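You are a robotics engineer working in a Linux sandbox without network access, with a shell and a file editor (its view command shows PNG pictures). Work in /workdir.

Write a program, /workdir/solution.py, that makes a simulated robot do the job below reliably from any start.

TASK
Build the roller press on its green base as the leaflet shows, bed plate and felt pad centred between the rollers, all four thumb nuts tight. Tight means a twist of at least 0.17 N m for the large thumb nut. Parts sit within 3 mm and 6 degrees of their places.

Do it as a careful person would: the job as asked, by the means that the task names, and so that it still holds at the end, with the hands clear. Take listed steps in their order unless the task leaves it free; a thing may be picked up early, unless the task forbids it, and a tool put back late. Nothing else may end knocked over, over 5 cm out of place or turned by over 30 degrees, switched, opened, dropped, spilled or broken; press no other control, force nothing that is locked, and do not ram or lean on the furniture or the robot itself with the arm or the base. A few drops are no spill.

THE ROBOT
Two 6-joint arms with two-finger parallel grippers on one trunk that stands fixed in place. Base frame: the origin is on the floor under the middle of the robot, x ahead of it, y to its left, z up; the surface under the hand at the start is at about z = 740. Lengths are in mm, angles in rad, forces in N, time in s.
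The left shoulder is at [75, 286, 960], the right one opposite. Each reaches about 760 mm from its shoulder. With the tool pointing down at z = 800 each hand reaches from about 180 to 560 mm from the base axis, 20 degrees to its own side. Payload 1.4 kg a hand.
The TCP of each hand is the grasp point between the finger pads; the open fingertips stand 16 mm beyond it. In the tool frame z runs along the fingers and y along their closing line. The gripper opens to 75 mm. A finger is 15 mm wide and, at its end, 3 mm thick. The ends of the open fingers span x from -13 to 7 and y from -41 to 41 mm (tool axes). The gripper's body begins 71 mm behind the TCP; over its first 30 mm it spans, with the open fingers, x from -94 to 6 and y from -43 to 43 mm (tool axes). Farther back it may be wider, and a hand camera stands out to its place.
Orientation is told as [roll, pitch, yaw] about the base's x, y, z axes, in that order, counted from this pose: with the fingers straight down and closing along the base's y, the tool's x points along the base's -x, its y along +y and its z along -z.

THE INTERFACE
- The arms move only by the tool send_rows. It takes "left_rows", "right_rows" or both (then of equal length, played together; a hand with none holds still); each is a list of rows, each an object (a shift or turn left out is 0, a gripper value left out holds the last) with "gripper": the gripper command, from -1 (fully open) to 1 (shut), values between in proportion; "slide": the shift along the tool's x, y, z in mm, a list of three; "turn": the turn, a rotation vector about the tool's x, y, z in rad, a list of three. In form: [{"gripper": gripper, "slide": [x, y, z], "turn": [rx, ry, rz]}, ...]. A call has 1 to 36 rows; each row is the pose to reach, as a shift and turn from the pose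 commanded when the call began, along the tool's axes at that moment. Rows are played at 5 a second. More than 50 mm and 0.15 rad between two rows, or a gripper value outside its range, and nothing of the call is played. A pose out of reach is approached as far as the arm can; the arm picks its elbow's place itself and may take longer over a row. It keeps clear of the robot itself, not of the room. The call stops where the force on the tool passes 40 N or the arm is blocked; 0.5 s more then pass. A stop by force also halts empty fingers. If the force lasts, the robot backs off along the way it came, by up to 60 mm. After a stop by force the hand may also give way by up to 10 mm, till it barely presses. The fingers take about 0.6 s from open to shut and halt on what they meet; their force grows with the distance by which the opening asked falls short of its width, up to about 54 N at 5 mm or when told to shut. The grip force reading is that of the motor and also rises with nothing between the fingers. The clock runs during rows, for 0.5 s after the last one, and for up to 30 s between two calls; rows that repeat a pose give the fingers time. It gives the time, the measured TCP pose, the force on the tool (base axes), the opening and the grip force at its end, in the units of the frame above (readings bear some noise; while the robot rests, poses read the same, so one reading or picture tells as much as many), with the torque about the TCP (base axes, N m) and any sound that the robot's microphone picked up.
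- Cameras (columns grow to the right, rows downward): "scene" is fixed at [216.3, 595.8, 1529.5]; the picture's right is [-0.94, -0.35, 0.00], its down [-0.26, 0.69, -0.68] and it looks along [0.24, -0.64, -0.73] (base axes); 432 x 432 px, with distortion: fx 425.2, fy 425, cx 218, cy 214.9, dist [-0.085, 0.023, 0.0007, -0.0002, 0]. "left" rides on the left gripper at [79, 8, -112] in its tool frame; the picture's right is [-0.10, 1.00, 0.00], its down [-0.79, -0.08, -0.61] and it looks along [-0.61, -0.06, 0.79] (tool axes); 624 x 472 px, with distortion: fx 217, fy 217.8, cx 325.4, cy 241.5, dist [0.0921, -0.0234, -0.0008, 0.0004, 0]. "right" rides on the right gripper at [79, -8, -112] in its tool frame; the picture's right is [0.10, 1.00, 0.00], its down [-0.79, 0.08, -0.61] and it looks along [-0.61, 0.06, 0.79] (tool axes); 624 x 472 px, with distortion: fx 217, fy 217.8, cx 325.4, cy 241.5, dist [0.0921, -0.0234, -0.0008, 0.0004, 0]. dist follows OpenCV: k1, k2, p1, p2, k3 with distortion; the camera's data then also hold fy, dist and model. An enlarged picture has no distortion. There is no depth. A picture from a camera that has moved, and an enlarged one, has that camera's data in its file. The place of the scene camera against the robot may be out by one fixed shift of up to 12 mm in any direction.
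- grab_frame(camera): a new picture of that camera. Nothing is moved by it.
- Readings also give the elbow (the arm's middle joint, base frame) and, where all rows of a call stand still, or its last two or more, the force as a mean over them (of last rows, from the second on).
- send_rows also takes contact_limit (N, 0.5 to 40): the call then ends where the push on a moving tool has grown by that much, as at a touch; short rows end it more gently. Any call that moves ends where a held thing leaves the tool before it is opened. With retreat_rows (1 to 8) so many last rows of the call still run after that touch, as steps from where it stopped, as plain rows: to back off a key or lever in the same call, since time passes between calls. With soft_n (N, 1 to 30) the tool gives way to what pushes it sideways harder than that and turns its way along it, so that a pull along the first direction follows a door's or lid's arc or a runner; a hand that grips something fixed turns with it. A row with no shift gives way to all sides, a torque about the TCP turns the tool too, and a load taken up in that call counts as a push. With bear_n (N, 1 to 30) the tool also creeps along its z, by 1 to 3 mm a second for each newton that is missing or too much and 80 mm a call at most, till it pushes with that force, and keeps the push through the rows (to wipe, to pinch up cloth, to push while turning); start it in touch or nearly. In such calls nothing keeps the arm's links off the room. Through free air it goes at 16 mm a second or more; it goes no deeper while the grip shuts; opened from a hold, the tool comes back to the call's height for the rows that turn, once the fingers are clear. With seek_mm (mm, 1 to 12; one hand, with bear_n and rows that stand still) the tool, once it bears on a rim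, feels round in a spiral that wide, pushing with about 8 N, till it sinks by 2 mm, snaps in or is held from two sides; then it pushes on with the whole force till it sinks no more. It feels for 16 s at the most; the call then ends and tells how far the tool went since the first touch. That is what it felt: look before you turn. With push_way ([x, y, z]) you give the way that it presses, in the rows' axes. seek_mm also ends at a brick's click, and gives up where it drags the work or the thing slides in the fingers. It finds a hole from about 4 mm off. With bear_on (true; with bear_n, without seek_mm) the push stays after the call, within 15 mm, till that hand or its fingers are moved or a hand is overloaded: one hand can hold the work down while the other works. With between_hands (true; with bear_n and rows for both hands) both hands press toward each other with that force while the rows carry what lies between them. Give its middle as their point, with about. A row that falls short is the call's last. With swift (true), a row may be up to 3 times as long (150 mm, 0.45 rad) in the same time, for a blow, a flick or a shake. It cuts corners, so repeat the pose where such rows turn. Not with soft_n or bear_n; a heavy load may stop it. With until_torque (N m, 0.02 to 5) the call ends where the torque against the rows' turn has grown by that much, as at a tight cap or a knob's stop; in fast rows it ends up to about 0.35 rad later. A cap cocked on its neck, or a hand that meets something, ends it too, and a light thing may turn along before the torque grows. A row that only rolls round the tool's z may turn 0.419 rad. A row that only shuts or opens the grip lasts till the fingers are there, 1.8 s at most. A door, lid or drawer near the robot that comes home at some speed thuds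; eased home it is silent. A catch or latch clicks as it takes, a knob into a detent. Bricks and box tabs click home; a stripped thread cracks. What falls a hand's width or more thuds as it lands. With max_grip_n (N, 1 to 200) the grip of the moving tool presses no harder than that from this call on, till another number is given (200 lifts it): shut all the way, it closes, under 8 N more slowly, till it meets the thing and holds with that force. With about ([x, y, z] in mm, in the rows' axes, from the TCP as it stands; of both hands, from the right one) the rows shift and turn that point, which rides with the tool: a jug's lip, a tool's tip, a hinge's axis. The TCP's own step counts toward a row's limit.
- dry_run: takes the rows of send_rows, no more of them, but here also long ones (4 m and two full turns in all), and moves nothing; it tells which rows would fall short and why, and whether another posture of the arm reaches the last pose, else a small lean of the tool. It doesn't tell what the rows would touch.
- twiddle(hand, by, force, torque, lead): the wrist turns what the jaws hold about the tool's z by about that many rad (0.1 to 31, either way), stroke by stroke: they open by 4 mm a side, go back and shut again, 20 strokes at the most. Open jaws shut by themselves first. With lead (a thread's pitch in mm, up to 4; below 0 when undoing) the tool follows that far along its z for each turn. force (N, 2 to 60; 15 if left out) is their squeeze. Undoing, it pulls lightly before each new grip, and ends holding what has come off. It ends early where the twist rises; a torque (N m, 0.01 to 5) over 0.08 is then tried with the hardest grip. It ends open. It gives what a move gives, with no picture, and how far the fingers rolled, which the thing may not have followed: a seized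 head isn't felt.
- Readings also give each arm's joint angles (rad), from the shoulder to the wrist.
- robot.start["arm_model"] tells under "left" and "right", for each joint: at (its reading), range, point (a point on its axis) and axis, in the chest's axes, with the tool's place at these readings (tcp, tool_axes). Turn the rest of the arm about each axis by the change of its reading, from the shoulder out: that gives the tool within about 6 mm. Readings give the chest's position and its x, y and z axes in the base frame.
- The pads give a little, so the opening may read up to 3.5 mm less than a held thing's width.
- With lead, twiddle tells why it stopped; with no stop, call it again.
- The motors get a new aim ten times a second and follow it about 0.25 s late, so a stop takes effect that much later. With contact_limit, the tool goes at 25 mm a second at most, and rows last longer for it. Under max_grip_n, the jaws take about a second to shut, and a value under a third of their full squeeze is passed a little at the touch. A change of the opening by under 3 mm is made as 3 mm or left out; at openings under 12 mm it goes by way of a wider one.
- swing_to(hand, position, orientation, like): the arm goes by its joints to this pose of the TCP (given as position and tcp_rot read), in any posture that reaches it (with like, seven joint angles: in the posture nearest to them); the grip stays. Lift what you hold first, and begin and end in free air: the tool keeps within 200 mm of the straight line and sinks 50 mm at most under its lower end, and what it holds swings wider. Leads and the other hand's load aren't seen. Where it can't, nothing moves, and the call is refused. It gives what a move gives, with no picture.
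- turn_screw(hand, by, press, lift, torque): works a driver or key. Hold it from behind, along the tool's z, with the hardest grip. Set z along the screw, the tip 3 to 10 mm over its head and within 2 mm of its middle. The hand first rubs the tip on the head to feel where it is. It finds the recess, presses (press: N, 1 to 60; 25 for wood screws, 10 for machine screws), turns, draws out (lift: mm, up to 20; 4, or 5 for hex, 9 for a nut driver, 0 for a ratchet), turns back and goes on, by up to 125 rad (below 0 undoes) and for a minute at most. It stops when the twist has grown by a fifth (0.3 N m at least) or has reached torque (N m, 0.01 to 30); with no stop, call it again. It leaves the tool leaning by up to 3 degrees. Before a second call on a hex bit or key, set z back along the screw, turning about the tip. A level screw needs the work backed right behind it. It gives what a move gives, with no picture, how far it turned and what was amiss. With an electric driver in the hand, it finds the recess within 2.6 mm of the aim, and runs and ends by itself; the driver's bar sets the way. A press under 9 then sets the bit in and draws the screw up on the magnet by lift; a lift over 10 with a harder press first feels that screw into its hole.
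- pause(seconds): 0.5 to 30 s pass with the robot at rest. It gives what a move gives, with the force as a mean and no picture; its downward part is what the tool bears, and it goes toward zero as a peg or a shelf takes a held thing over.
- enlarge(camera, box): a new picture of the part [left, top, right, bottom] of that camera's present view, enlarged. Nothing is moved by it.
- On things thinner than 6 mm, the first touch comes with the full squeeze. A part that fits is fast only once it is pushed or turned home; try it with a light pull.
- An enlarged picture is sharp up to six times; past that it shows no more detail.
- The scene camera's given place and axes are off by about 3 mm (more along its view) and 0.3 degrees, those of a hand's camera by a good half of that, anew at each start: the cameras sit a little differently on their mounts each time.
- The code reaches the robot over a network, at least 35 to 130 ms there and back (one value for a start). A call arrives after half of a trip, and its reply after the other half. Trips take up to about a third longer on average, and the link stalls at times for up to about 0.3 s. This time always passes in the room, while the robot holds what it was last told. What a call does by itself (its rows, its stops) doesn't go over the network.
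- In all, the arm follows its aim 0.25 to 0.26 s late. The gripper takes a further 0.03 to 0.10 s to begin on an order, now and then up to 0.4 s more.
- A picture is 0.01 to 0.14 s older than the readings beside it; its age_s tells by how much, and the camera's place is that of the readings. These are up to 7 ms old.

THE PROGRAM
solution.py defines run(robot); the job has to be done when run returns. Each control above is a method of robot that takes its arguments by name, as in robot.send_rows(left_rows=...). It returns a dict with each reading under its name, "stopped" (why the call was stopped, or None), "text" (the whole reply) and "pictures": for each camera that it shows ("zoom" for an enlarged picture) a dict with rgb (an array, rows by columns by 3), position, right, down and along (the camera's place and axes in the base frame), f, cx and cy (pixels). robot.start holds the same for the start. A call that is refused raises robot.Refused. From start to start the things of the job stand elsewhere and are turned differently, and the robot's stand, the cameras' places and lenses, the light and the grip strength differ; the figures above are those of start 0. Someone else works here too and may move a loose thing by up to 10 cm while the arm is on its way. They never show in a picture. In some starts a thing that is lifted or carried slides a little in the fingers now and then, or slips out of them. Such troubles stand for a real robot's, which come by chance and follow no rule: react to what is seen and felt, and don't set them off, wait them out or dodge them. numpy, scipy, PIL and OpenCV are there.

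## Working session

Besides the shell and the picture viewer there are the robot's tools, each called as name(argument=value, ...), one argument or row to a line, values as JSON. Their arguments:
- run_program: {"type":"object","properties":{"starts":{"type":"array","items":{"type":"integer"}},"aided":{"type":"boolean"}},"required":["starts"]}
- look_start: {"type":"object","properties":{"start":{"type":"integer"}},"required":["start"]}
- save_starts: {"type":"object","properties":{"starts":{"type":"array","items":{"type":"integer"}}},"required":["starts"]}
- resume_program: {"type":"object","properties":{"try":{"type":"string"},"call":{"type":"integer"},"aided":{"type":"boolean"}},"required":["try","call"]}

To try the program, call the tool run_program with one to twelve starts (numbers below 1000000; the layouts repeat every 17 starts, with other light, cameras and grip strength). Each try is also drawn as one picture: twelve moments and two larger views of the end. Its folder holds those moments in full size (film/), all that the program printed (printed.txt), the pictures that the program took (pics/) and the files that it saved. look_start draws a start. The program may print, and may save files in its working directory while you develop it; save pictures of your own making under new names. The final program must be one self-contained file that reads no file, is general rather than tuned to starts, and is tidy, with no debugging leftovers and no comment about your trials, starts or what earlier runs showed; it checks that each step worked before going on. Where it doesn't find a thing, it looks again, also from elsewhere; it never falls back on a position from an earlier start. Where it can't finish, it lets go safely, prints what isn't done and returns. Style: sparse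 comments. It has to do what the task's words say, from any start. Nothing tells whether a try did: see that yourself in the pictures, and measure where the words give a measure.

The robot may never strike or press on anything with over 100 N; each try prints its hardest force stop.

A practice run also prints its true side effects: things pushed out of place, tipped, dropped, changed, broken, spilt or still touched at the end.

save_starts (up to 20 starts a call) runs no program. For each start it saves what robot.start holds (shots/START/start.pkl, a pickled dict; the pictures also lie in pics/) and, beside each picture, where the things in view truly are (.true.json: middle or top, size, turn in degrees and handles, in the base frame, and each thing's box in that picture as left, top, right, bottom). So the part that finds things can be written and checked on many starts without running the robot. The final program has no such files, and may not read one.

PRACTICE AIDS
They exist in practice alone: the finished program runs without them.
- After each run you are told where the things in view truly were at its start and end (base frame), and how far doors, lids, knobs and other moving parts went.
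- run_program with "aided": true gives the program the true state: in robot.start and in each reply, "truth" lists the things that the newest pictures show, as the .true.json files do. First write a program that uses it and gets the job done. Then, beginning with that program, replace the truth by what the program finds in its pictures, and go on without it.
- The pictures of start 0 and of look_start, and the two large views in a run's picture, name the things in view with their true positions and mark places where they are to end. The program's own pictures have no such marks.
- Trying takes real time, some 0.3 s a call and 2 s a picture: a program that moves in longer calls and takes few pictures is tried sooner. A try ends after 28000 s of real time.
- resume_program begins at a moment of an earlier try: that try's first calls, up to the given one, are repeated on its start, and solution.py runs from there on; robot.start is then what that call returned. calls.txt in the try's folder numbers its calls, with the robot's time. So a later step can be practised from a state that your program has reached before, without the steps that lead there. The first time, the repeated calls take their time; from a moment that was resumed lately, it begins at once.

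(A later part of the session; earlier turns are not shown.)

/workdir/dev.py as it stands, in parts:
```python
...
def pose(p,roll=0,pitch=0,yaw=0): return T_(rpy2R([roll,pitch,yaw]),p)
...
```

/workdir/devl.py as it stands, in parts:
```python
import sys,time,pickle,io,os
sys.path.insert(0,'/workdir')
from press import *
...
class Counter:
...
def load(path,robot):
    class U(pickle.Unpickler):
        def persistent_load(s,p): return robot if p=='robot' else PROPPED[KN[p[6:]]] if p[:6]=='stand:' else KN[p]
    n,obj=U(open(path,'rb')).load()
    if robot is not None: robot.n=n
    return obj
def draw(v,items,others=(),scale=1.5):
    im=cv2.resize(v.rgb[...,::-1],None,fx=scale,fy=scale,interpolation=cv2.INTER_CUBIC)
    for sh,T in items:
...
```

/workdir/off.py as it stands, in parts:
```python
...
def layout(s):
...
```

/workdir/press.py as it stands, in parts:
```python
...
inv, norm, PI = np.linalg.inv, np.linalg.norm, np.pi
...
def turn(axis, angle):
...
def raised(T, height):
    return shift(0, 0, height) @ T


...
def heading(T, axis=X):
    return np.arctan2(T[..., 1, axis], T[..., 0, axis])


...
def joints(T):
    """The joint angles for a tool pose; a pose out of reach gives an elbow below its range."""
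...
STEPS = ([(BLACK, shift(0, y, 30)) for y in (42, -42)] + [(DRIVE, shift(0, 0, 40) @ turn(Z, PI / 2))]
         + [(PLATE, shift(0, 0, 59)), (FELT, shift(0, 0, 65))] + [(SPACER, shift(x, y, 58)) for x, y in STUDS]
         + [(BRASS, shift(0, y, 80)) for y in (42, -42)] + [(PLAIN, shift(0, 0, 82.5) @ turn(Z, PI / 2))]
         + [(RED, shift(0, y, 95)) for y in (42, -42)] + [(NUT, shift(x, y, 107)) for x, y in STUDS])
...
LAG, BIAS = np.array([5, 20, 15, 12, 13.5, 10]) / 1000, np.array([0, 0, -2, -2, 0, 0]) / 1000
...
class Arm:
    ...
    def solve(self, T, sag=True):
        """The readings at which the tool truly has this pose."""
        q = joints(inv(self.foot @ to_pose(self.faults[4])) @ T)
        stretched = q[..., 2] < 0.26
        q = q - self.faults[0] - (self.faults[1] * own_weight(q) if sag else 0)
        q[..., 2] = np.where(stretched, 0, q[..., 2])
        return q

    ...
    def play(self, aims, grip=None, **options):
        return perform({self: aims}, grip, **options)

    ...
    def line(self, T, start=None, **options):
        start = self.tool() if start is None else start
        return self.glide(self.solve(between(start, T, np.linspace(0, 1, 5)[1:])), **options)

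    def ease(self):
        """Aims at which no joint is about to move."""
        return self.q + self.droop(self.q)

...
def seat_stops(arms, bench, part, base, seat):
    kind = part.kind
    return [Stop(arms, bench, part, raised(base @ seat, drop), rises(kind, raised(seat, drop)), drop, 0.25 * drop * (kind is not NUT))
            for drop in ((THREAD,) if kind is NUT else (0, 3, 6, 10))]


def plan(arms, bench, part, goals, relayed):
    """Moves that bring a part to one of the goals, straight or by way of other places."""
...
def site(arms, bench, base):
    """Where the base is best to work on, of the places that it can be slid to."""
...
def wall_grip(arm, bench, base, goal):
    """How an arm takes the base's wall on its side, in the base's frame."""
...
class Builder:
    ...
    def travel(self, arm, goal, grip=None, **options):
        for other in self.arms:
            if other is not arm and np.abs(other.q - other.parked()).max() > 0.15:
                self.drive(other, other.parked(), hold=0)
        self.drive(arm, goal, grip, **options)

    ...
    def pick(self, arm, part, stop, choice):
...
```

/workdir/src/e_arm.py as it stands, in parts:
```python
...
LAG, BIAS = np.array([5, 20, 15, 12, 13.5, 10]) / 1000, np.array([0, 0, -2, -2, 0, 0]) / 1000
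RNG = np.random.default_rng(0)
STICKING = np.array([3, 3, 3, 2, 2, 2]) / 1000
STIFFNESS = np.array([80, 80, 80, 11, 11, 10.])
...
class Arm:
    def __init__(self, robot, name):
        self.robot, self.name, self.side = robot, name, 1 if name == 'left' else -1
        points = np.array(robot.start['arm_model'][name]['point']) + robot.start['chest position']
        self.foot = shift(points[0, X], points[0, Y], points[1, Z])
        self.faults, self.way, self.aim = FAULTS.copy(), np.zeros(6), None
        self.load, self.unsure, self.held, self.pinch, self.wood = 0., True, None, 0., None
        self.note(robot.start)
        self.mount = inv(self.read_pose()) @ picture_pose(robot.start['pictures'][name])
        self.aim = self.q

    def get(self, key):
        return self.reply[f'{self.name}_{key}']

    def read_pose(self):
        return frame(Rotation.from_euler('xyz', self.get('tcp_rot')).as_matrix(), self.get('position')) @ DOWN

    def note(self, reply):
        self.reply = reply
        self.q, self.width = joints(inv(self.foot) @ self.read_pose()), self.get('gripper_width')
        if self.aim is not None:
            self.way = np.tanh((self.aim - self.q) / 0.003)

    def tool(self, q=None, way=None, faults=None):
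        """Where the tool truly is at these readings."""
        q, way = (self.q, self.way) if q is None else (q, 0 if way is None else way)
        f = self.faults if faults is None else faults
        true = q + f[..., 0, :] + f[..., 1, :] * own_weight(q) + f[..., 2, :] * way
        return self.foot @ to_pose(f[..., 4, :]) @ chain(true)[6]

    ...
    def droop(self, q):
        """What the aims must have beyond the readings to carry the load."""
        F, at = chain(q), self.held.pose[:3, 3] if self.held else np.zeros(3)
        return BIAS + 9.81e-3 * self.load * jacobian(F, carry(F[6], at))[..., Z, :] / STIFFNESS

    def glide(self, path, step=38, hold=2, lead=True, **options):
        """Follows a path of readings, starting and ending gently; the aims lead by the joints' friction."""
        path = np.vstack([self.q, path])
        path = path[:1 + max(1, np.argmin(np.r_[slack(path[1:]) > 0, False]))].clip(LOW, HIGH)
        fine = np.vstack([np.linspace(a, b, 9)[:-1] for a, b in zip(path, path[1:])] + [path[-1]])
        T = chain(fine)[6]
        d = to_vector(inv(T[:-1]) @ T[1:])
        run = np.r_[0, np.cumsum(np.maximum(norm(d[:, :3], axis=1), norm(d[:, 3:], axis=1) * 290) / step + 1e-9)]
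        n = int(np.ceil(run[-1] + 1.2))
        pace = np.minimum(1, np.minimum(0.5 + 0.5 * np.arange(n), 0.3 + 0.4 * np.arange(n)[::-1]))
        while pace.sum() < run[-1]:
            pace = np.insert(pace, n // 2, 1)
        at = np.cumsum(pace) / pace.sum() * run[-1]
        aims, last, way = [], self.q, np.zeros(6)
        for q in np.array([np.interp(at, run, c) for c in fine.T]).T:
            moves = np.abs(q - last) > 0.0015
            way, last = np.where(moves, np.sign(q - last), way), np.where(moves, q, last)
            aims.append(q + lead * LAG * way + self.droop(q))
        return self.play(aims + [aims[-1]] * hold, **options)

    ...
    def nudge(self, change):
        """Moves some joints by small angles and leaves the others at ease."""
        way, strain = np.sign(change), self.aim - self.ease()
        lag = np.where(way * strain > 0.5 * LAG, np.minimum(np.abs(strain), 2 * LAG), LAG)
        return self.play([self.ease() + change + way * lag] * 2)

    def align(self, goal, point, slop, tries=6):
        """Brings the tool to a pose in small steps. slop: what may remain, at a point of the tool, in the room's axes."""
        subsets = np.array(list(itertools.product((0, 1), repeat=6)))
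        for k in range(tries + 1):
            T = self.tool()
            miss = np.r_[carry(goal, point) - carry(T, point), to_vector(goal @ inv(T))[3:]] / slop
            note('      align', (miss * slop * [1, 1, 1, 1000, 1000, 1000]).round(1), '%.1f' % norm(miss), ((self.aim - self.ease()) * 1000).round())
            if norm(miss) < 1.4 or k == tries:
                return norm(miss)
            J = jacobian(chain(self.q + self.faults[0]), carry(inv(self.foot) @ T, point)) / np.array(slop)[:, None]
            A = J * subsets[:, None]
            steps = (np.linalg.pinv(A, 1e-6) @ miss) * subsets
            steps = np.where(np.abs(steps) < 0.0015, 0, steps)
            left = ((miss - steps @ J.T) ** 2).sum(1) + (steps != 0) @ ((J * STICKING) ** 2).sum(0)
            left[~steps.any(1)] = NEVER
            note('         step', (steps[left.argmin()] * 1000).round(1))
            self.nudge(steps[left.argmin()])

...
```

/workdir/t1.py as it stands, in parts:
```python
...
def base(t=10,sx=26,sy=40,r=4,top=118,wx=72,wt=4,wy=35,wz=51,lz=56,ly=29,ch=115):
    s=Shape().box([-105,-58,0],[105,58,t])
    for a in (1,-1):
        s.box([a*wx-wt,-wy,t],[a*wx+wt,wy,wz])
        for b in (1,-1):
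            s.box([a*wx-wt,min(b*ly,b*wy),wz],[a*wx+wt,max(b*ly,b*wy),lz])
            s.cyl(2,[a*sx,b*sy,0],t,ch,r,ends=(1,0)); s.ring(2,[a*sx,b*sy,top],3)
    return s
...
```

```bash
cd /workdir; cat > solution.py <<'E'
import sys; sys.path.insert(0,'/workdir')
from devl import *
@guarded
def run(robot):
    robot=Counter(robot); b=load('/workdir/runs/035_start8/s2.ck',robot)
    flip=turn(Z,PI*(b.base.pose[X,Y]<0)); kind,seat=STEPS[2]; seat=flip@seat
    part=[t for t in b.bench.things if t.kind is kind][0]
    c,m=plan(b.arms,b.bench,part,seat_stops(b.arms,b.bench,part,b.base.pose,seat),False)
    arm,s0,i0,s1,i1=m[0]
    D={}
    def exper(tag):
        q0=arm.q.copy(); e0=arm.ease(); R=[]
        for s in np.r_[np.arange(0,37,3),np.arange(36,-37,-3),np.arange(-36,37,3)]:
            arm.play([e0+s/1000]); R.append((arm.aim-e0,arm.q-q0))
        D[tag+'ramp']=np.array(R); R=[]
        rng=np.random.default_rng(1)
        for n,per in ((8,1),(12,1),(12,2),(20,2)):
          for k in range(6):
            t=rng.uniform(-.008,.008,6); amp=np.linspace(1.7,.6,n//per).repeat(per)*np.tile([1,-1],n)[:n//per].repeat(per)*(1 if k%2 else -1)
            arm.play([e0+t+a*LAG for a in amp]+[e0+t]); R.append((arm.aim-e0,arm.q-q0))
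        D[tag+'dither']=np.array(R)
        pickle.dump(D,open('D.pkl','wb'))
    b.pick(arm,part,s0,i0)
    b.travel(arm,arm.solve(raised(s1.tools[i1],160)))
    exper('load')
E
```

```text
(no output)
```

resume_program(
  try="035_start8",
  call=207,
  aided=true,
)

```text
start 8: the program ran to its end; ended at 385 s after 1 calls; force stops 0; side effects: none; picture: runs/036_start8/film.png
truly, at the start (base frame, mm): green press base middle [455.0, 40.0, 808.0], turned -90.0 degrees; black saddle middle [230.0, 185.0, 761.0], turned 47.0 degrees; brass saddle middle [269.0, 322.0, 759.0], turned 58.0 degrees; red bar middle [295.0, -140.0, 754.0], turned -90.0 degrees; black saddle middle [434.0, 428.0, 765.0], turned 69.0 degrees; brass saddle middle [347.0, 330.0, 759.0], turned -90.0 degrees; red bar middle [585.0, -124.0, 745.0], turned 90.0 degrees; drive roller middle [470.0, 226.0, 773.0], turned -90.0 degrees; press bed plate middle [520.0, -225.0, 761.0], turned -90.0 degrees; hard felt pad middle [428.0, -200.0, 759.0], turned -90.0 degrees; plain steel roller middle [470.0, 319.0, 773.0], turned -90.0 degrees; white spacer middle [431.0, -328.0, 761.0], turned -172.0 degrees; white spacer middle [397.0, -341.0, 761.0], turned -10.0 degrees; white spacer middle [376.0, -258.0, 761.0], turned -87.0 degrees; white spacer middle [345.0, -239.0, 761.0], turned -45.0 degrees; large thumb nut middle [305.0, 127.0, 756.0], turned -90.0 degrees
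truly, at the end (base frame, mm): green press base middle [399.0, 23.0, 808.0], turned -90.0 degrees; black saddle middle [357.0, 22.0, 779.0], turned -90.0 degrees; brass saddle middle [269.0, 322.0, 759.0], turned 58.0 degrees; red bar middle [295.0, -140.0, 754.0], turned -90.0 degrees; black saddle middle [441.0, 23.0, 779.0], turned -89.0 degrees; brass saddle middle [347.0, 330.0, 759.0], turned -90.0 degrees; red bar middle [585.0, -124.0, 745.0], turned 90.0 degrees; drive roller middle [470.0, 226.0, 773.0], turned -90.0 degrees; press bed plate middle [520.0, -225.0, 761.0], turned -90.0 degrees; hard felt pad middle [428.0, -200.0, 759.0], turned -90.0 degrees; plain steel roller middle [470.0, 319.0, 773.0], turned -90.0 degrees; white spacer middle [431.0, -328.0, 761.0], turned -172.0 degrees; white spacer middle [397.0, -341.0, 761.0], turned -10.0 degrees; white spacer middle [376.0, -258.0, 761.0], turned -87.0 degrees; white spacer middle [345.0, -239.0, 761.0], turned -45.0 degrees; large thumb nut middle [305.0, 127.0, 756.0], turned -90.0 degrees
```

```bash
cd /workdir; cat runs/036_start8/log.txt
```

```text
Traceback (most recent call last):
  File "/workdir/devl.py", line 145, in run
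    try: f(robot)
         ~^^^^^^^
  File "solution.py", line 23, in run
    b.pick(arm,part,s0,i0)
    ~~~~~~^^^^^^^^^^^^^^^^
  File "/workdir/press.py", line 1576, in pick
    pose = self.refit(arm, part)
  File "/workdir/press.py", line 1507, in refit
    view = arm.look(carry(part.pose, kind.corners * (1 + 12 / kind.half)), detail=1.3 * kind.detail)
  File "/workdir/press.py", line 899, in look
    lens, pose = self.robot.start['pictures'][self.name], self.camera()
                 ~~~~~~~~~~~~~~~~~~~~~~~~~~~~^^^^^^^^^^^
KeyError: 'left'
```

```bash
cd /workdir; python - <<'E'
import re
s=open('devl.py').read()
s=s.replace("""    if robot is not None: robot.n=n
""","""    if robot is not None:
        robot.n=n; d=os.path.dirname(path); k=int(d.split('start')[-1])
        robot.start=dict(pickle.load(open(f'/workdir/shots/{k%17}/start.pkl','rb')),truth=None)
""")
open('devl.py','w').write(s)
E
ls shots
```

```text
0
1
10
11
12
13
14
15
16
2
3
4
5
6
7
8
9
```

resume_program(
  try="035_start8",
  call=207,
  aided=true,
)

```text
start 8: the program ran to its end; ended at 536 s after 95 calls; force stops 0; side effects: rp drive is still touched; picture: runs/037_start8/film.png
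truly, at the start (base frame, mm): green press base middle [455.0, 40.0, 808.0], turned -90.0 degrees; black saddle middle [230.0, 185.0, 761.0], turned 47.0 degrees; brass saddle middle [269.0, 322.0, 759.0], turned 58.0 degrees; red bar middle [295.0, -140.0, 754.0], turned -90.0 degrees; black saddle middle [434.0, 428.0, 765.0], turned 69.0 degrees; brass saddle middle [347.0, 330.0, 759.0], turned -90.0 degrees; red bar middle [585.0, -124.0, 745.0], turned 90.0 degrees; drive roller middle [470.0, 226.0, 773.0], turned -90.0 degrees; press bed plate middle [520.0, -225.0, 761.0], turned -90.0 degrees; hard felt pad middle [428.0, -200.0, 759.0], turned -90.0 degrees; plain steel roller middle [470.0, 319.0, 773.0], turned -90.0 degrees; white spacer middle [431.0, -328.0, 761.0], turned -172.0 degrees; white spacer middle [397.0, -341.0, 761.0], turned -10.0 degrees; white spacer middle [376.0, -258.0, 761.0], turned -87.0 degrees; white spacer middle [345.0, -239.0, 761.0], turned -45.0 degrees; large thumb nut middle [305.0, 127.0, 756.0], turned -90.0 degrees
truly, at the end (base frame, mm): green press base middle [399.0, 23.0, 808.0], turned -90.0 degrees; black saddle middle [357.0, 22.0, 779.0], turned -90.0 degrees; brass saddle middle [269.0, 322.0, 759.0], turned 58.0 degrees; red bar middle [295.0, -140.0, 754.0], turned -90.0 degrees; black saddle middle [441.0, 23.0, 779.0], turned -89.0 degrees; brass saddle middle [347.0, 330.0, 759.0], turned -90.0 degrees; red bar middle [585.0, -124.0, 745.0], turned 90.0 degrees; drive roller middle [397.0, 28.0, 941.0], turned -88.0 degrees; press bed plate middle [520.0, -225.0, 761.0], turned -90.0 degrees; hard felt pad middle [428.0, -200.0, 759.0], turned -90.0 degrees; plain steel roller middle [470.0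, 319.0, 773.0], turned -90.0 degrees; white spacer middle [431.0, -328.0, 761.0], turned -172.0 degrees; white spacer middle [397.0, -341.0, 761.0], turned -10.0 degrees; white spacer middle [376.0, -258.0, 761.0], turned -87.0 degrees; white spacer middle [345.0, -239.0, 761.0], turned -45.0 degrees; large thumb nut middle [305.0, 127.0, 756.0], turned -90.0 degrees
```

```bash
cd /workdir; cat runs/037_start8/log.txt | cut -c1-120; python - <<'E'
import pickle,numpy as np,cv2
D=pickle.load(open('runs/037_start8/D.pkl','rb'))
R=D['loadramp']*1000
im=np.full((640,960,3),255,np.uint8)
for j in range(6):
    ox,oy=160+320*(j%3),160+320*(j//3)
    for g in range(-40,41,10):
        cv2.line(im,(ox+g*4,oy-160),(ox+g*4,oy+160),(230,230,230) if g else (150,150,150)); cv2.line(im,(ox-160,oy+g*4),(ox+160,oy+g*4),(230,230,230) if g else (150,150,150))
    P=np.c_[ox+4*R[:,0,j],oy-4*R[:,1,j]].astype(int)
    cv2.polylines(im,[P],False,(255,0,0))
    for p in P: cv2.circle(im,tuple(int(c) for c in p),2,(0,0,255),-1)
cv2.imwrite('tmp/a.png',im)
np.set_printoptions(precision=1,suppress=True,linewidth=200)
R=D['loaddither']*1000; e=(R[:,1]-R[:,0]).reshape(4,6,6)
for k in range(4): print(e[k].mean(0),e[k].std(0))
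print(e[3])
E
```

```text
   refit 0.79 0.74 [ 3.6 -1.3 -1.3] [-0.    -0.002 -0.005]
      align [-1.2  0.9  0.8  0.8  3.6 -1.2] 1.0 [  1.  16. -13.  -8.   1.  11.]
      align [-0.7  1.1 -0.7  0.8  4.4 -0.1] 0.9 [  1.  21.  14. -10.   1.   2.]
   gripped 29.4 50.0 [-0.5 -1.2  0. ] [-0.004 -0.005  0.003]
   held 0.76 [-0.2  0.3  0.4] [-0.     0.006  0.002] 29.4
[-0.9  9.1  3.9  5.2 -4.8  0.9] [2.1 3.2 2.6 3.1 2.4 1.7]
[-1.1  4.7  3.4  5.4 -6.7  0.3] [2.1 4.7 4.  3.  2.  2.5]
[-0.1  8.1  0.9  8.5 -5.4  2.4] [1.  3.1 2.2 2.9 1.7 2.3]
[-0.1  3.3  5.6  4.1 -5.1  0.2] [1.1 2.5 2.9 4.9 1.1 1.3]
[[-2.1 -0.1  6.1 12.3 -7.  -2.3]
 [ 1.1  0.9  8.8  1.3 -4.6  2. ]
 [ 0.7  2.5  4.7  4.2 -3.9  0.7]
 [-0.2  7.5 -0.2  8.3 -6.   0. ]
 [-0.4  4.7  6.3 -2.2 -3.9  1. ]
 [ 0.5  4.3  8.2  1.  -5.3 -0.1]]
```

View /workdir/tmp/a.png

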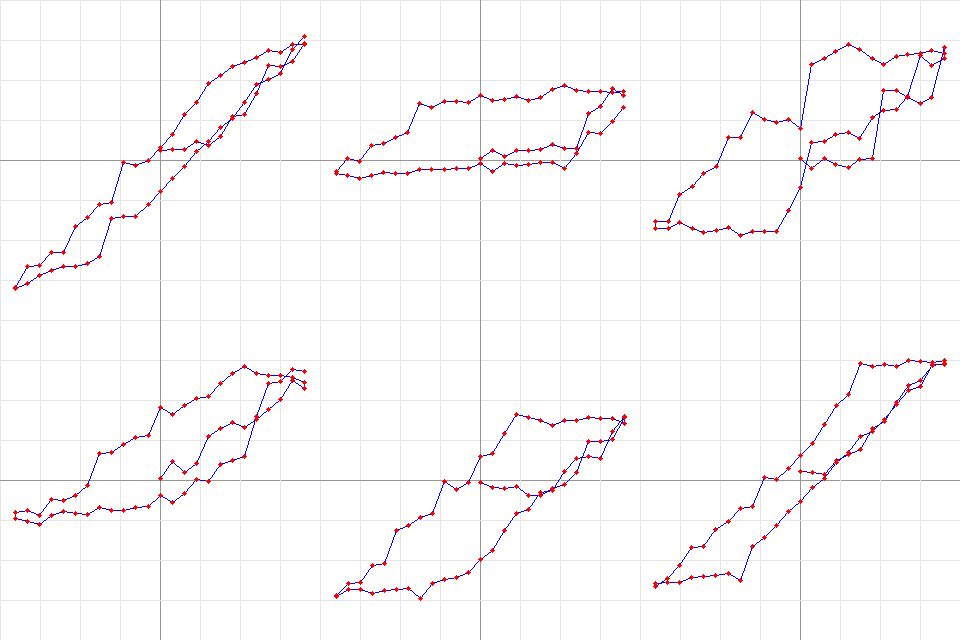

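```bash
cd /workdir; python - <<'E'
s=open('solution.py').read()
a=s.index("        for s in np.r_"); b=s.index("        pickle.dump")
s=s[:a]+"""        rng=np.random.default_rng(1)
        for prof in ([-2,-2,1],[-2,1],[-2,-2,0,1],[-3,-1,.5,1],[-1.7,-1.7,1,1],[-2,-2,.5,1,1,0]):
          for k in range(8):
            t=rng.uniform(-.005,.005,6)
            arm.play([e0+t+a*LAG for a in prof]); R.append((t,arm.q-q0))
        D[tag+'dither']=np.array(R)
"""+s[b:]
open('solution.py','w').write(s)
E
```

```text
(no output)
```

resume_program(
  try="035_start8",
  call=207,
  aided=true,
)

```text
start 8: the program ran to its end; ended at 469 s after 56 calls; force stops 0; side effects: rp drive is still touched; picture: runs/038_start8/film.png
truly, at the start (base frame, mm): green press base middle [455.0, 40.0, 808.0], turned -90.0 degrees; black saddle middle [230.0, 185.0, 761.0], turned 47.0 degrees; brass saddle middle [269.0, 322.0, 759.0], turned 58.0 degrees; red bar middle [295.0, -140.0, 754.0], turned -90.0 degrees; black saddle middle [434.0, 428.0, 765.0], turned 69.0 degrees; brass saddle middle [347.0, 330.0, 759.0], turned -90.0 degrees; red bar middle [585.0, -124.0, 745.0], turned 90.0 degrees; drive roller middle [470.0, 226.0, 773.0], turned -90.0 degrees; press bed plate middle [520.0, -225.0, 761.0], turned -90.0 degrees; hard felt pad middle [428.0, -200.0, 759.0], turned -90.0 degrees; plain steel roller middle [470.0, 319.0, 773.0], turned -90.0 degrees; white spacer middle [431.0, -328.0, 761.0], turned -172.0 degrees; white spacer middle [397.0, -341.0, 761.0], turned -10.0 degrees; white spacer middle [376.0, -258.0, 761.0], turned -87.0 degrees; white spacer middle [345.0, -239.0, 761.0], turned -45.0 degrees; large thumb nut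 middle [305.0, 127.0, 756.0], turned -90.0 degrees
truly, at the end (base frame, mm): green press base middle [399.0, 23.0, 808.0], turned -90.0 degrees; black saddle middle [357.0, 22.0, 779.0], turned -90.0 degrees; brass saddle middle [269.0, 322.0, 759.0], turned 58.0 degrees; red bar middle [295.0, -140.0, 754.0], turned -90.0 degrees; black saddle middle [441.0, 23.0, 779.0], turned -89.0 degrees; brass saddle middle [347.0, 330.0, 759.0], turned -90.0 degrees; red bar middle [585.0, -124.0, 745.0], turned 90.0 degrees; drive roller middle [396.0, 26.0, 945.0], turned -89.0 degrees; press bed plate middle [520.0, -225.0, 761.0], turned -90.0 degrees; hard felt pad middle [428.0, -200.0, 759.0], turned -90.0 degrees; plain steel roller middle [470.0, 319.0, 773.0], turned -90.0 degrees; white spacer middle [431.0, -328.0, 761.0], turned -172.0 degrees; white spacer middle [397.0, -341.0, 761.0], turned -10.0 degrees; white spacer middle [376.0, -258.0, 761.0], turned -87.0 degrees; white spacer middle [345.0, -239.0, 761.0], turned -45.0 degrees; large thumb nut middle [305.0, 127.0, 756.0], turned -90.0 degrees
```

```bash
cd /workdir; python - <<'E'
import pickle,numpy as np
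D=pickle.load(open('runs/038_start8/D.pkl','rb'))
np.set_printoptions(precision=1,suppress=True,linewidth=200)
R=D['loaddither']*1000; e=(R[:,1]-R[:,0]).reshape(6,8,6)
for k in range(6): print(e[k][1:].mean(0),e[k][1:].std(0))
print(e[2]);print(e[4])
E
```

```text
[-0.5 -3.   2.9  4.7 -6.2  1.1] [2.3 3.  6.1 4.4 3.3 2.3]
[ 0.4  2.4  0.4  9.6 -7.2  0.4] [0.9 2.7 4.3 2.9 2.5 1.1]
[ 1.2 -0.3 -2.5  7.9 -6.5  3.2] [1.8 3.8 3.9 2.8 2.3 3.4]
[-2.9  0.5 -0.7  8.5 -8.4 -1.3] [1.7 3.3 5.  2.1 0.9 1.4]
[-1.8  0.9  1.8  9.3 -8.4  1.5] [2.1 2.7 5.9 2.2 1.7 1.5]
[-2.7  0.4 -1.8  8.7 -7.9  1.2] [1.4 3.2 7.1 3.8 2.2 1.8]
[[ 0.6 -8.7 10.9  0.2 -8.1  0.5]
 [ 1.1  3.3 -1.9  4.4 -3.6  6.8]
 [ 0.6  4.  -8.6 12.3 -4.3  4.3]
 [ 2.4  4.  -7.8 11.3 -9.5  3.8]
 [ 3.8 -1.5 -0.8  9.1 -5.2  6.9]
 [ 2.5 -2.1 -1.6  5.5 -5.5  2. ]
 [-2.3 -6.6  1.   5.5 -8.5 -4. ]
 [ 0.3 -3.3  2.2  7.4 -9.1  2.4]]
[[  1.7  -1.1   2.4  11.5  -5.8   3.8]
 [  2.5  -0.4  -0.3  10.4  -6.    4. ]
 [ -4.6  -1.7   4.6   8.8 -11.    0.5]
 [ -3.   -2.3   4.9   6.7  -9.5  -0.9]
 [ -2.2   3.3   6.4   8.2  -8.7   1.5]
 [ -3.4   2.1 -11.5  12.   -9.7   0.6]
 [ -1.1   5.8   1.6  12.2  -6.4   2.4]
 [ -1.   -0.8   6.7   6.6  -7.6   2.2]]
```

```bash
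cd /workdir; ./lg 035_start8 5 | grep -Ev "look|FOUND|calib|blob" | cut -c1-150 | sed -n '/hard felt/,$p' | head -60;  ./lg 035_start3 5 | grep -Ev "look|FOUND|calib|blob" | cut -c1-150 | sed -n '/deliver press bed/,$p' | head -70
```

```text
STEP deliver hard felt pad 480.1
 plan 7.67 [431 -215.8 757.6] r w54/75 20°/1.80>20°/1.11 d10
   refit 0.94 0.89 [-1 0.8 0.3] [-0.005 0.002 0]
   gripped 53.9 5.6 [2.2 -0.1 -0.4] [-0.001 0.003 0.001]
   held 0.92 [-0.7 0.5 0.3] [-0.003 0.008 -0.007] 53.9
   held 0.9 [-0.3 -0 0.3] [0.001 0.004 -0.002] 53.9
   base 0.82 [-0.2 0.4 0.2] [-0.001 0.001 -0.001]
     TRUTH aligned [2 1 78] 0.0 1
   entered 5.2 1.84 [-0.3 -0.7]
   seated -0.85 [-1.6 -2.4] [6 -19 11 -4 8 1]
     TRUTH released [3 2 65] 0.0 0
   base 0.78 [-0 -0 -0.8] [-0.001 -0.004 0]
   verify 0.95 121.92 [-6.1 -1.9 4.2] [0.002 0.001 -0.005]
   base 0.73 [-0.1 0.2 0.4] [-0.003 -0.001 -0]
   verify 0.89 131.2 [-2.4 -2.7 -0.4] [-0.005 0.003 -0.006]
   base 0.78 [0.1 -0.5 0.1] [-0.003 -0.002 -0.001]
   verify 0.89 139.13 [-2.4 -2.6 -0.1] [-0.009 0.006 -0.006]
 TROUBLE the hard felt pad is not in its place
STEP deliver hard felt pad 522.6
 plan 6.35 [410.7 5.7 813.9] l w54/75 20°/1.84>20°/1.83 d10
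   refit 0.92 0.83 [0.6 -0.1 -0.7] [-0.002 -0.002 0.001]
   gripped 55.8 8.9 [-1.2 2 0.7] [-0.013 -0 -0.005]
   held 0.9 [-0.2 0.2 -15.3] [0.001 -0.286 0.015] 55.8
   held 0.49 [4.9 1.2 -15.5] [0 -0.4 -0] 55.8
   base 0.66 [-0.4 -0.6 -0.4] [-0.002 0.001 0.002]
     TRUTH aligned [43 -2 67] 1.0 2
   entered 2.62 3.56 [-0.09 -0.004]
   seated 3.29 [-0.5 -0] [-4 18 -15 -3 -28 6]
     TRUTH released [43 -1 67] 0.0 2
   base 0.79 [0.1 -0.1 -1.5] [0.001 -0.001 -0.001]
   verify 0.38 179.37 [0.6 -1.2 4.1] [-0.013 -0.052 -0.004]
   base 0.7 [-0.8 1.7 0.1] [0.001 0 0]
   verify 0.43 195.27 [0.8 -0.2 5.8] [-0.035 0.03 -0.026]
   base 0.74 [-0.2 0.6 -0.1] [-0.001 -0.002 0.001]
   verify 0.41 224.56 [1.6 -0.1 6.1] [-0.035 0.029 -0.027]
 TROUBLE the hard felt pad is not in its place
STEP deliver hard felt pad 581.0
 TROUBLE not found: hard felt pad
STEP deliver hard felt pad 963.0
 plan 11.72 [664.4 -177 754.9] r w54/75 skew-0.26 50°/0.71>50°/1.98 d10
   refit 0.35 0.25 [-2.5 -19.2 -1.4] [0.004 -0.005 0.001]
 TROUBLE the hard felt pad is not where it was
STEP deliver hard felt pad 1051.6
 plan 1000000.0 [643.3 -109.3 745.7] 
 TROUBLE no way to handle the hard felt pad
Traceback (most recent call last):
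  File "/workdir/devl.py", line 145, in run
    try: f(robot)
  File "solution.py", line 7, in run
    b.build(); log('DONE',b.arms[0].reply['clock'])
    ~~~~~~~^^
  File "/workdir/press.py", line 1869, in build
    self.persist(self.deliver, kind, flip @ seat)
    ~~~~~~~~~~~~^^^^^^^^^^^^^^^^^^^^^^^^^^^^^^^^^
  File "/workdir/devl.py", line 150, in persist
    _persist(self,step,*a,**k); save('s%d%s'%(len(self.built),'t'*(step.__name__=='tighten')),self.robot,self)
    ~~~~~~~~^^^^^^^^^^^^^^^^^^
  File "/workdir/press.py", line 1849, in persist
    return step(*arguments)
  File "/workdir/press.py", line 1710, in deliver
STEP deliver press bed plate 405.2
 plan 6.9 [578.8 -135.2 759.6] r w56/75 51°/0.84>50°/0.85 d0
   refit 0.71 0.61 [-1.1 15 0.1] [-0.007 0.026 0.004]
   gripped 55.7 53.1 [1.1 0.8 0.8] [0.002 -0.001 0.003]
   held 0.84 [-11.9 -0 1.7] [0.005 -0.009 0.005] 55.7
   held 0.75 [-0.7 0.1 -0.1] [-0.006 0 0.002] 55.7
   base 0.76 [-1.3 -0.8 2.1] [-0.006 0.004 0]
     TRUTH aligned [1 1 76] -1.0 0
   entered 6.34 6.4 [0.5 1.5]
   WIGGLED -0.15 [-2 -1.1]
   held 0.76 [-0.5 0 0.2] [-0.002 -0.002 -0.003] 55.7
   base 0.79 [-1.4 -0.7 2.3] [-0.004 0.004 0.001]
     TRUTH aligned [0 0 77] 0.0 1
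   entered 5.77 6.46 [1.4 3.2]
   WIGGLED -0.14 [-4 -3.8]
   held 0.76 [-0.124 -0.088 0.138] [-0.001 -0.002 -0.001] 55.7
   base 0.79 [-1.2 -0.8 2] [-0.004 0.004 0.001]
     TRUTH aligned [-1 -1 81] 1.0 2
   entered 12.48 11.61 [1.2 2.4]
   WIGGLED -4.08 [-3.7 -0.3]
   seated 0.42 [-1.7 -0.1] [8 -31 39 -36 29 9]
     TRUTH released [3 0.9 59] 0.0 0
   base 0.77 [-1 0.7 -0.3] [-0 0.001 0.001]
   verify 0.94 112.1 [-2.6 -0.9 -0.1] [-0.003 -0 -0.002]
   base 0.76 [-0.2 -1 -0] [-0 -0.001 0]
   verify 0.95 162.4 [-2.7 -0.8 -0.1] [0.002 0.013 -0.003]
   base 0.78 [-0.5 -1.1 0.1] [-0.003 -0.001 -0]
   verify 0.97 180.79 [-2.9 -0.8 -0.4] [-0.001 0.015 -0.003]
 TROUBLE the press bed plate is not in its place
STEP deliver press bed plate 547.1
 plan 4.59 [529.6 134.8 807.6] l w56/75 41°/1.23>40°/1.23 d0
   refit 0.86 0.76 [1.1 -0.3 -0.1] [0.001 0.019 0.002]
   gripped 55.7 52.4 [-1.5 0.1 0.9] [0.005 -0.004 0.002]
   held 0.81 [0.5 0.3 0.6] [-0.007 -0.001 0.006] 55.7
   held 0.85 [-0.028 0.034 0.022] [0.001 -0 -0.001] 55.7
   base 0.71 [0.4 -1 -0.5] [-0.001 -0.003 0]
     TRUTH aligned [0 0 67] -1.0 0
   entered 2.15 0.43 [0.2 -0.9]
   WIGGLED -4.77 [3.2 0.2]
   seated 1.23 [3.2 0.2] [4 -17 17 -25 -2 -19]
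     TRUTH released [2 -0 59] 0.0 0
   base 0.69 [-1.4 -0.6 0] [-0.001 0 -0.003]
   verify 0.78 163.99 [1.7 0.2 0.1] [-0.001 0.003 0.013]
STEP deliver hard felt pad 609.0
 plan 8.2 [486.4 -108.8 758.2] r w54/75 50°/1.62>50°/0.88 d10
   refit 0.77 0.69 [-0.4 3.7 -0.2] [0.009 0.003 0.002]
   gripped 53.4 11.0 [-0.2 -0.6 -0.7] [0.006 0.007 -0.006]
   held 0.67 [-0.2 -0.1 1.5] [0.007 -0.012 -0.002] 53.4
   held 0.98 [1.5 0.3 -0.1] [-0.004 0.004 0.004] 53.4
   base 0.75 [-1.4 -0.8 1.1] [-0.004 0.004 0.002]
     TRUTH aligned [3 -0.1 78] 0.0 0
   entered 1.36 2.47 [0.7 -0.4]
   seated -3.71 [-1.9 1.8] [0 25 -7 -2 9 -5]
     TRUTH released [6 -2.1 65] 0.0 0
   base 0.75 [0.2 -0 0.6] [-0.001 0 0.001]
   verify 0.86 121.62 [-8.2 0.4 1.2] [0 0.009 0.008]
   base 0.73 [0.3 -0.6 0.1] [-0.001 -0.001 0]
   verify 0.8 141.36 [-3.1 0.3 6.3] [0.006 0.019 0.009]
   base 0.68 [1.1 -0.9 1] [-0.003 -0.001 0]
   verify 0.8 135.86 [-3.4 0.6 5.6] [-0.01 0.015 0.01]
 TROUBLE the hard felt pad is not in its place
STEP deliver hard felt pad 662.5
 plan 4.94 [528.2 134.3 819.6] l w54/75 11°/1.21>10°/1.17 d6
   refit 0.84 0.67 [0.4 0.3 -1.2] [-0.004 0.003 -0.001]
   gripped 53.4 10.8 [3.5 -0.2 1] [0.005 -0 0.005]
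   held 0.97 [-4.9 0.1 -4.9] [-0 -0.022 -0.003] 53.4
   held 0.97 [-0.057 0.01 -0.245] [-0 -0.006 -0.001] 53.4
   base 0.86 [-0.3 -0.9 -0.2] [-0.001 -0.001 0]
     TRUTH aligned [2 2 74] 0.0 0
   entered 6.2 2.4 [-2 -1.6]
```

```bash
cd /workdir; cat mont.py; python - <<'E'
import pickle,glob
from devl import *
for f in sorted(glob.glob('runs/035_start8/dbg/*.pkl'))[:45]:
    d=pickle.load(open(f,'rb')); print(f[-7:-4],d[1][:9],d[4],end=' | ')
E
grep -h -A12 '"press bed plate"' shots/8/pics/000_scene.true.json | tr -d ' \n' | cut -c1-600
```

```text
import sys, cv2, numpy as np
def mont(files, out, cols=3, scale=1.0, label=True):
    ims=[cv2.imread(f) if isinstance(f,str) else f for f in files]
    h=max(i.shape[0] for i in ims); w=max(i.shape[1] for i in ims)
    rows=(len(ims)+cols-1)//cols
    M=np.zeros((rows*h,cols*w,3),np.uint8)
    for k,i in enumerate(ims):
        r,c=divmod(k,cols); M[r*h:r*h+i.shape[0],c*w:c*w+i.shape[1]]=i
        if label and isinstance(files[k],str):
            cv2.putText(M,'/'.join(files[k].split('/')[-3::2]),(c*w+3,r*h+14),0,0.45,(0,255,255),1)
    if scale!=1: M=cv2.resize(M,None,fx=scale,fy=scale,interpolation=cv2.INTER_AREA if scale<1 else cv2.INTER_CUBIC)
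    cv2.imwrite(out,M)
if __name__=='__main__':
    out=sys.argv[1]; cols=int(sys.argv[2]); scale=float(sys.argv[3])
    mont(sys.argv[4:],out,cols,scale)
001 green pre spot | 002 green pre base | 003 green pre base | 004 green pre base | 005 black sad refit | 006 black sad held | 007 black sad held | 008 green pre base | 009 green pre base | 010 black sad verify | 011 black sad refit | 012 black sad held | 013 black sad held | 014 green pre base | 015 green pre base | 016 black sad verify | 017 drive rol refit | 018 drive rol held | 019 drive rol held | 020 green pre base | 021 green pre base | 022 drive rol verify | 023 press bed refit | 024 press bed held | 025 press bed held | 026 green pre base | 027 green pre base | 028 press bed verify | 029 hard felt refit | 030 hard felt held | 031 hard felt held | 032 green pre base | 033 green pre base | 034 hard felt verify | 035 green pre base | 036 hard felt verify | 037 green pre base | 038 hard felt verify | 039 hard felt refit | 040 hard felt held | 041 hard felt held | 042 green pre base | 043 green pre base | 044 hard felt verify | 045 green pre base | {"time_s":0.0,"things":[{"name":"greenpressbase","centre":[455.0,40.0,808.0],"size":[210.0,116.0,118.0],"yaw":-90.0,"tilt":0,"foot_top_z":[749.0,867.0],"box":[176,170,240,248]},{"name":"blacksaddle","centre":[230.0,185.0,761.0],"size":[72.0,14.0,32.0],"yaw":47.0,"tilt":11,"foot_top_z":[740.0,783.0],"box":[272,263,304,286]},{"name":"brasssaddle","centre":[269.0,322.0,759.0],"size":[72.0,14.0,20.0],"yaw":58.0,"tilt":0,"foot_top_z":[749.0,769.0],"box":[245,309,274,340]},{"name":"redbar","centre":[295.0,-140.0,754.0],"size":[72.0,14.0,10.0],"yaw":-90.0,"tilt":0,"foot_top_z":[749.0,759.0],"box":[28
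```

```bash
cd /workdir; d=runs/035_start8/dbg; python mont.py tmp/a.png 2 1 $d/025.jpg $d/026.jpg $d/027.jpg $d/028.jpg $d/031.jpg $d/034.jpg; python - <<'E'
import json
for t in json.load(open('/workdir/shots/8/pics/000_scene.true.json'))['things']:
    if 'plate' in t['name'] or 'felt' in t['name']: print(t)
E
```

```text
{'name': 'press bed plate', 'centre': [520.0, -225.0, 761.0], 'size': [190.0, 56.0, 8.0], 'yaw': -90.0, 'tilt': 0, 'foot_top_z': [757.0, 765.0], 'box': [194, 124, 228, 167]}
{'name': 'hard felt pad', 'centre': [428.0, -200.0, 759.0], 'size': [120.0, 54.0, 4.0], 'yaw': -90.0, 'tilt': 0, 'foot_top_z': [757.0, 761.0], 'box': [229, 152, 249, 162]}
```

View /workdir/tmp/a.png

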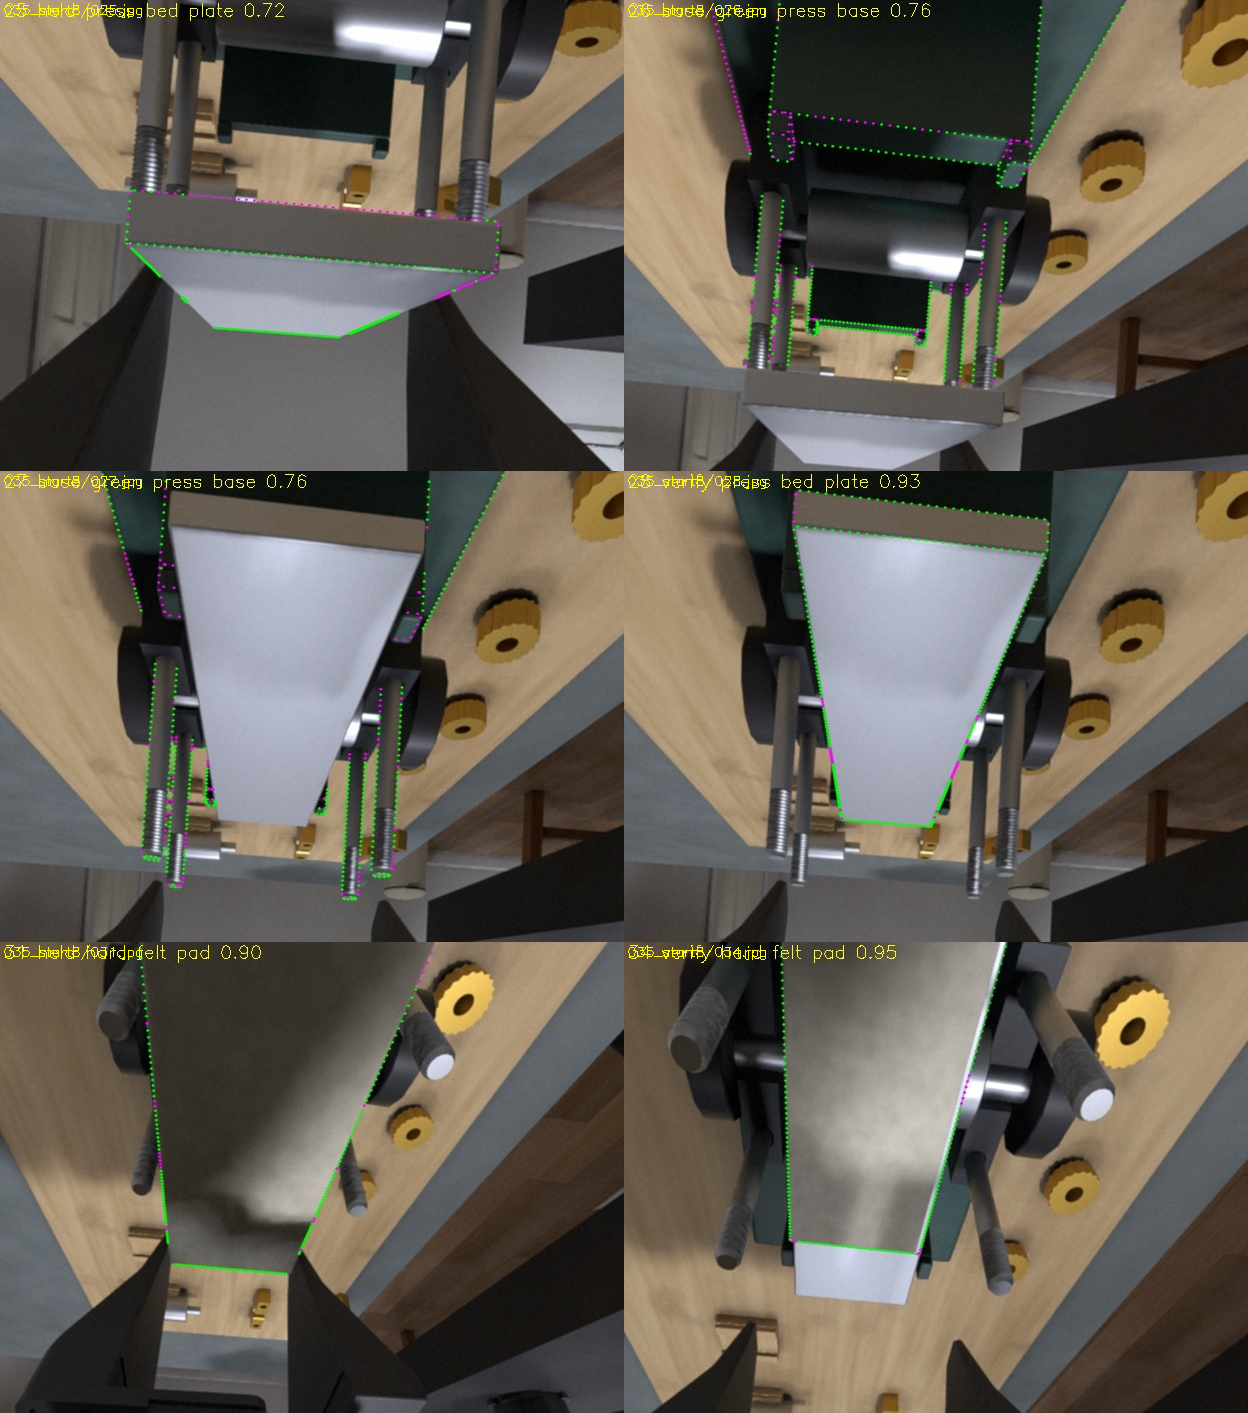

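```bash
cd /workdir; cat > s7.py <<'E'
from off import *
for s in range(17):
    arms,bench=layout(s); base=[t for t in bench.things if t.kind is BASE][0]
    g=site(arms,bench,base); B=base.pose
    near=sorted((base.gap(t.kind,t.pose,3),t.kind.name.split()[-1][:4],*(t.pose[:2,3]-B[:2,3]).round()) for t in bench.things if t is not base and t.kind is not NUT and t.pose[0,3]<B[0,3] and abs(t.pose[1,3]-B[1,3])<170)
    print(s,B[:2,3],round(np.degrees(heading(B))),len(bench.things),None if g is None else (g-B)[:2,3],[wall_grip(a,bench,base,B if g is None else g) is not None for a in arms],[('%d'%n[0],n[1],int(n[2]),int(n[3])) for n in near[:4]])
E
python s7.py; python - <<'E'
import json,glob
for s in range(17):
    o=set()
    for f in glob.glob(f'/workdir/shots/{s}/pics/*.true.json'):
        T=json.load(open(f))['things']
        o|={tuple(int(c) for c in t['centre'][:2]) for t in T if 'nut' in t['name']}
    print(s,sorted(o),end='; ')
E
```

```text
0 [555. -10.] -90 19 [-66.  10.] [False, True] [('31', 'bar', -90, -158), ('151', 'sadd', -227, 54)]
1 [505.  40.] -90 19 [-66.  20.] [True, True] []
2 [555.  40.] -90 19 [-66.  40.] [True, False] [('122', 'sadd', -190, 75)]
3 [516. 145.] -89 19 [-54.  30.] [True, False] [('134', 'sadd', -210, -68)]
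4 [466.  87.] -74 19 None [True, True] []
5 [455.  90.] -90 19 None [True, True] [('43', 'bar', -107, -115), ('118', 'sadd', -188, 79)]
6 [455. 140.] -90 19 None [True, False] [('162', 'sadd', -238, 58)]
7 [505. 190.] -90 19 None [True, False] [('96', 'bar', -173, -158)]
8 [455.  40.] -90 19 [-48.  30.] [True, True] [('151', 'sadd', -225, 145)]
9 [455. 140.] -90 19 None [True, False] [('46', 'bar', -107, -156), ('147', 'sadd', -237, 106)]
10 [505.  90.] -90 19 [-60.  40.] [True, False] [('126', 'sadd', -220, 77), ('149', 'sadd', -222, 164)]
11 [455.  90.] -90 19 None [True, True] [('25', 'bar', -44, -140), ('131', 'sadd', -218, 152), ('147', 'sadd', -237, 45)]
12 [555.  90.] -90 19 [-66.  40.] [True, False] [('140', 'sadd', -224, 82)]
13 [492. 133.] 111 19 None [True, False] [('97', 'bar', -141, -136)]
14 [555. 140.] -90 19 [-66.  40.] [True, False] [('118', 'sadd', -213, 79)]
15 [508. 107.] 99 19 [-66.  20.] [True, False] [('152', 'sadd', -246, 104)]
16 [555.  40.] -90 19 [-66.  40.] [True, False] [('36', 'bar', -61, -151), ('137', 'sadd', -224, 123), ('149', 'sadd', -234, -90)]
0 [(404, 88)]; 1 [(355, 127)]; 2 [(405, 127)]; 3 [(355, 227)]; 4 [(305, 177)]; 5 [(305, 177)]; 6 [(305, 227)]; 7 [(355, 277)]; 8 [(305, 127)]; 9 [(305, 227)]; 10 [(355, 177)]; 11 [(305, 177)]; 12 [(405, 177)]; 13 [(355, 227)]; 14 [(425, 240)]; 15 [(355, 177)]; 16 [(405, 127)]; 
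```

```bash
cd /workdir; python - <<'E'
s=open('src/e_arm.py').read()
def rep(a,b):
    global s
    assert s.count(a)==1,a
    s=s.replace(a,b)
rep("STICKING = np.array([3, 3, 3, 2, 2, 2]) / 1000","STICKING, RUN_UP = np.array([[2.2, 3.5, 4.5, 2.5, 2.2, 2], [6, 0, 0, 8, 9, 9]]) / 1000")
rep("""        self.load, self.unsure, self.held, self.pinch, self.wood = 0., True, None, 0., None
""","""        self.load, self.unsure, self.held, self.pinch, self.wood = 0., True, None, 0., None
        self.lag, self.bias, self.q = LAG, BIAS, np.zeros(6)
""")
rep("""        self.reply = reply
        self.q, self.width = joints(inv(self.foot) @ self.read_pose()), self.get('gripper_width')
""","""        self.reply, self.before = reply, self.q
        self.q, self.width = joints(inv(self.foot) @ self.read_pose()), self.get('gripper_width')
""")
rep("return BIAS + 9.81e-3","return self.bias + 9.81e-3")
rep("def glide(self, path, step=38, hold=2, lead=True, **options):","def glide(self, path, step=38, hold=2, **options):")
rep("aims.append(q + lead * LAG * way + self.droop(q))","aims.append(q + self.lag * way + self.droop(q))")
rep("""        way, strain = np.sign(change), self.aim - self.ease()
        lag = np.where(way * strain > 0.5 * LAG, np.minimum(np.abs(strain), 2 * LAG), LAG)
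        return self.play([self.ease() + change + way * lag] * 2)
""","""        way = np.sign(change)
        back = way * (self.lag + RUN_UP) * (np.abs(change) < 0.7 * RUN_UP)
        return self.play([self.ease() - back] * 2 * bool(back.any()) + [self.ease() + change + way * self.lag] * 2)

    def learn(self):
        \"\"\"Learns the friction and the load of the joints that have just moved freely, from where they came to rest.\"\"\"
        strain, moved = self.aim - self.ease(), self.q - self.before
        way = np.sign(moved) * (np.abs(moved) > 0.004) * (moved * strain > -0.4 * np.abs(moved) * LAG)
        excess = np.clip(way * strain - np.abs(way) * self.lag, -0.012, 0.012)
        self.bias, self.lag = self.bias + 0.45 * way * excess, np.clip(self.lag + 0.15 * excess, 0.6 * LAG, 1.6 * LAG)
""")
rep("def align(self, goal, point, slop, tries=6):","def align(self, goal, point, slop, tries=9):")
rep("""        for k in range(tries + 1):
            T = self.tool()
""","""        for k in range(tries + 1):
            self.learn()
            T = self.tool()
""")
rep("""((self.aim - self.ease()) * 1000).round())
            if norm(miss) < 1.4 or k == tries:""","""((self.aim - self.ease()) * 1000).round(), (self.bias * 1000).round())
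            if norm(miss) < 1.4 + 0.12 * k or k == tries:""")
open('src/e_arm.py','w').write(s)
E
grep -n "lead=" src/*.py
```

```text
(no output)
```

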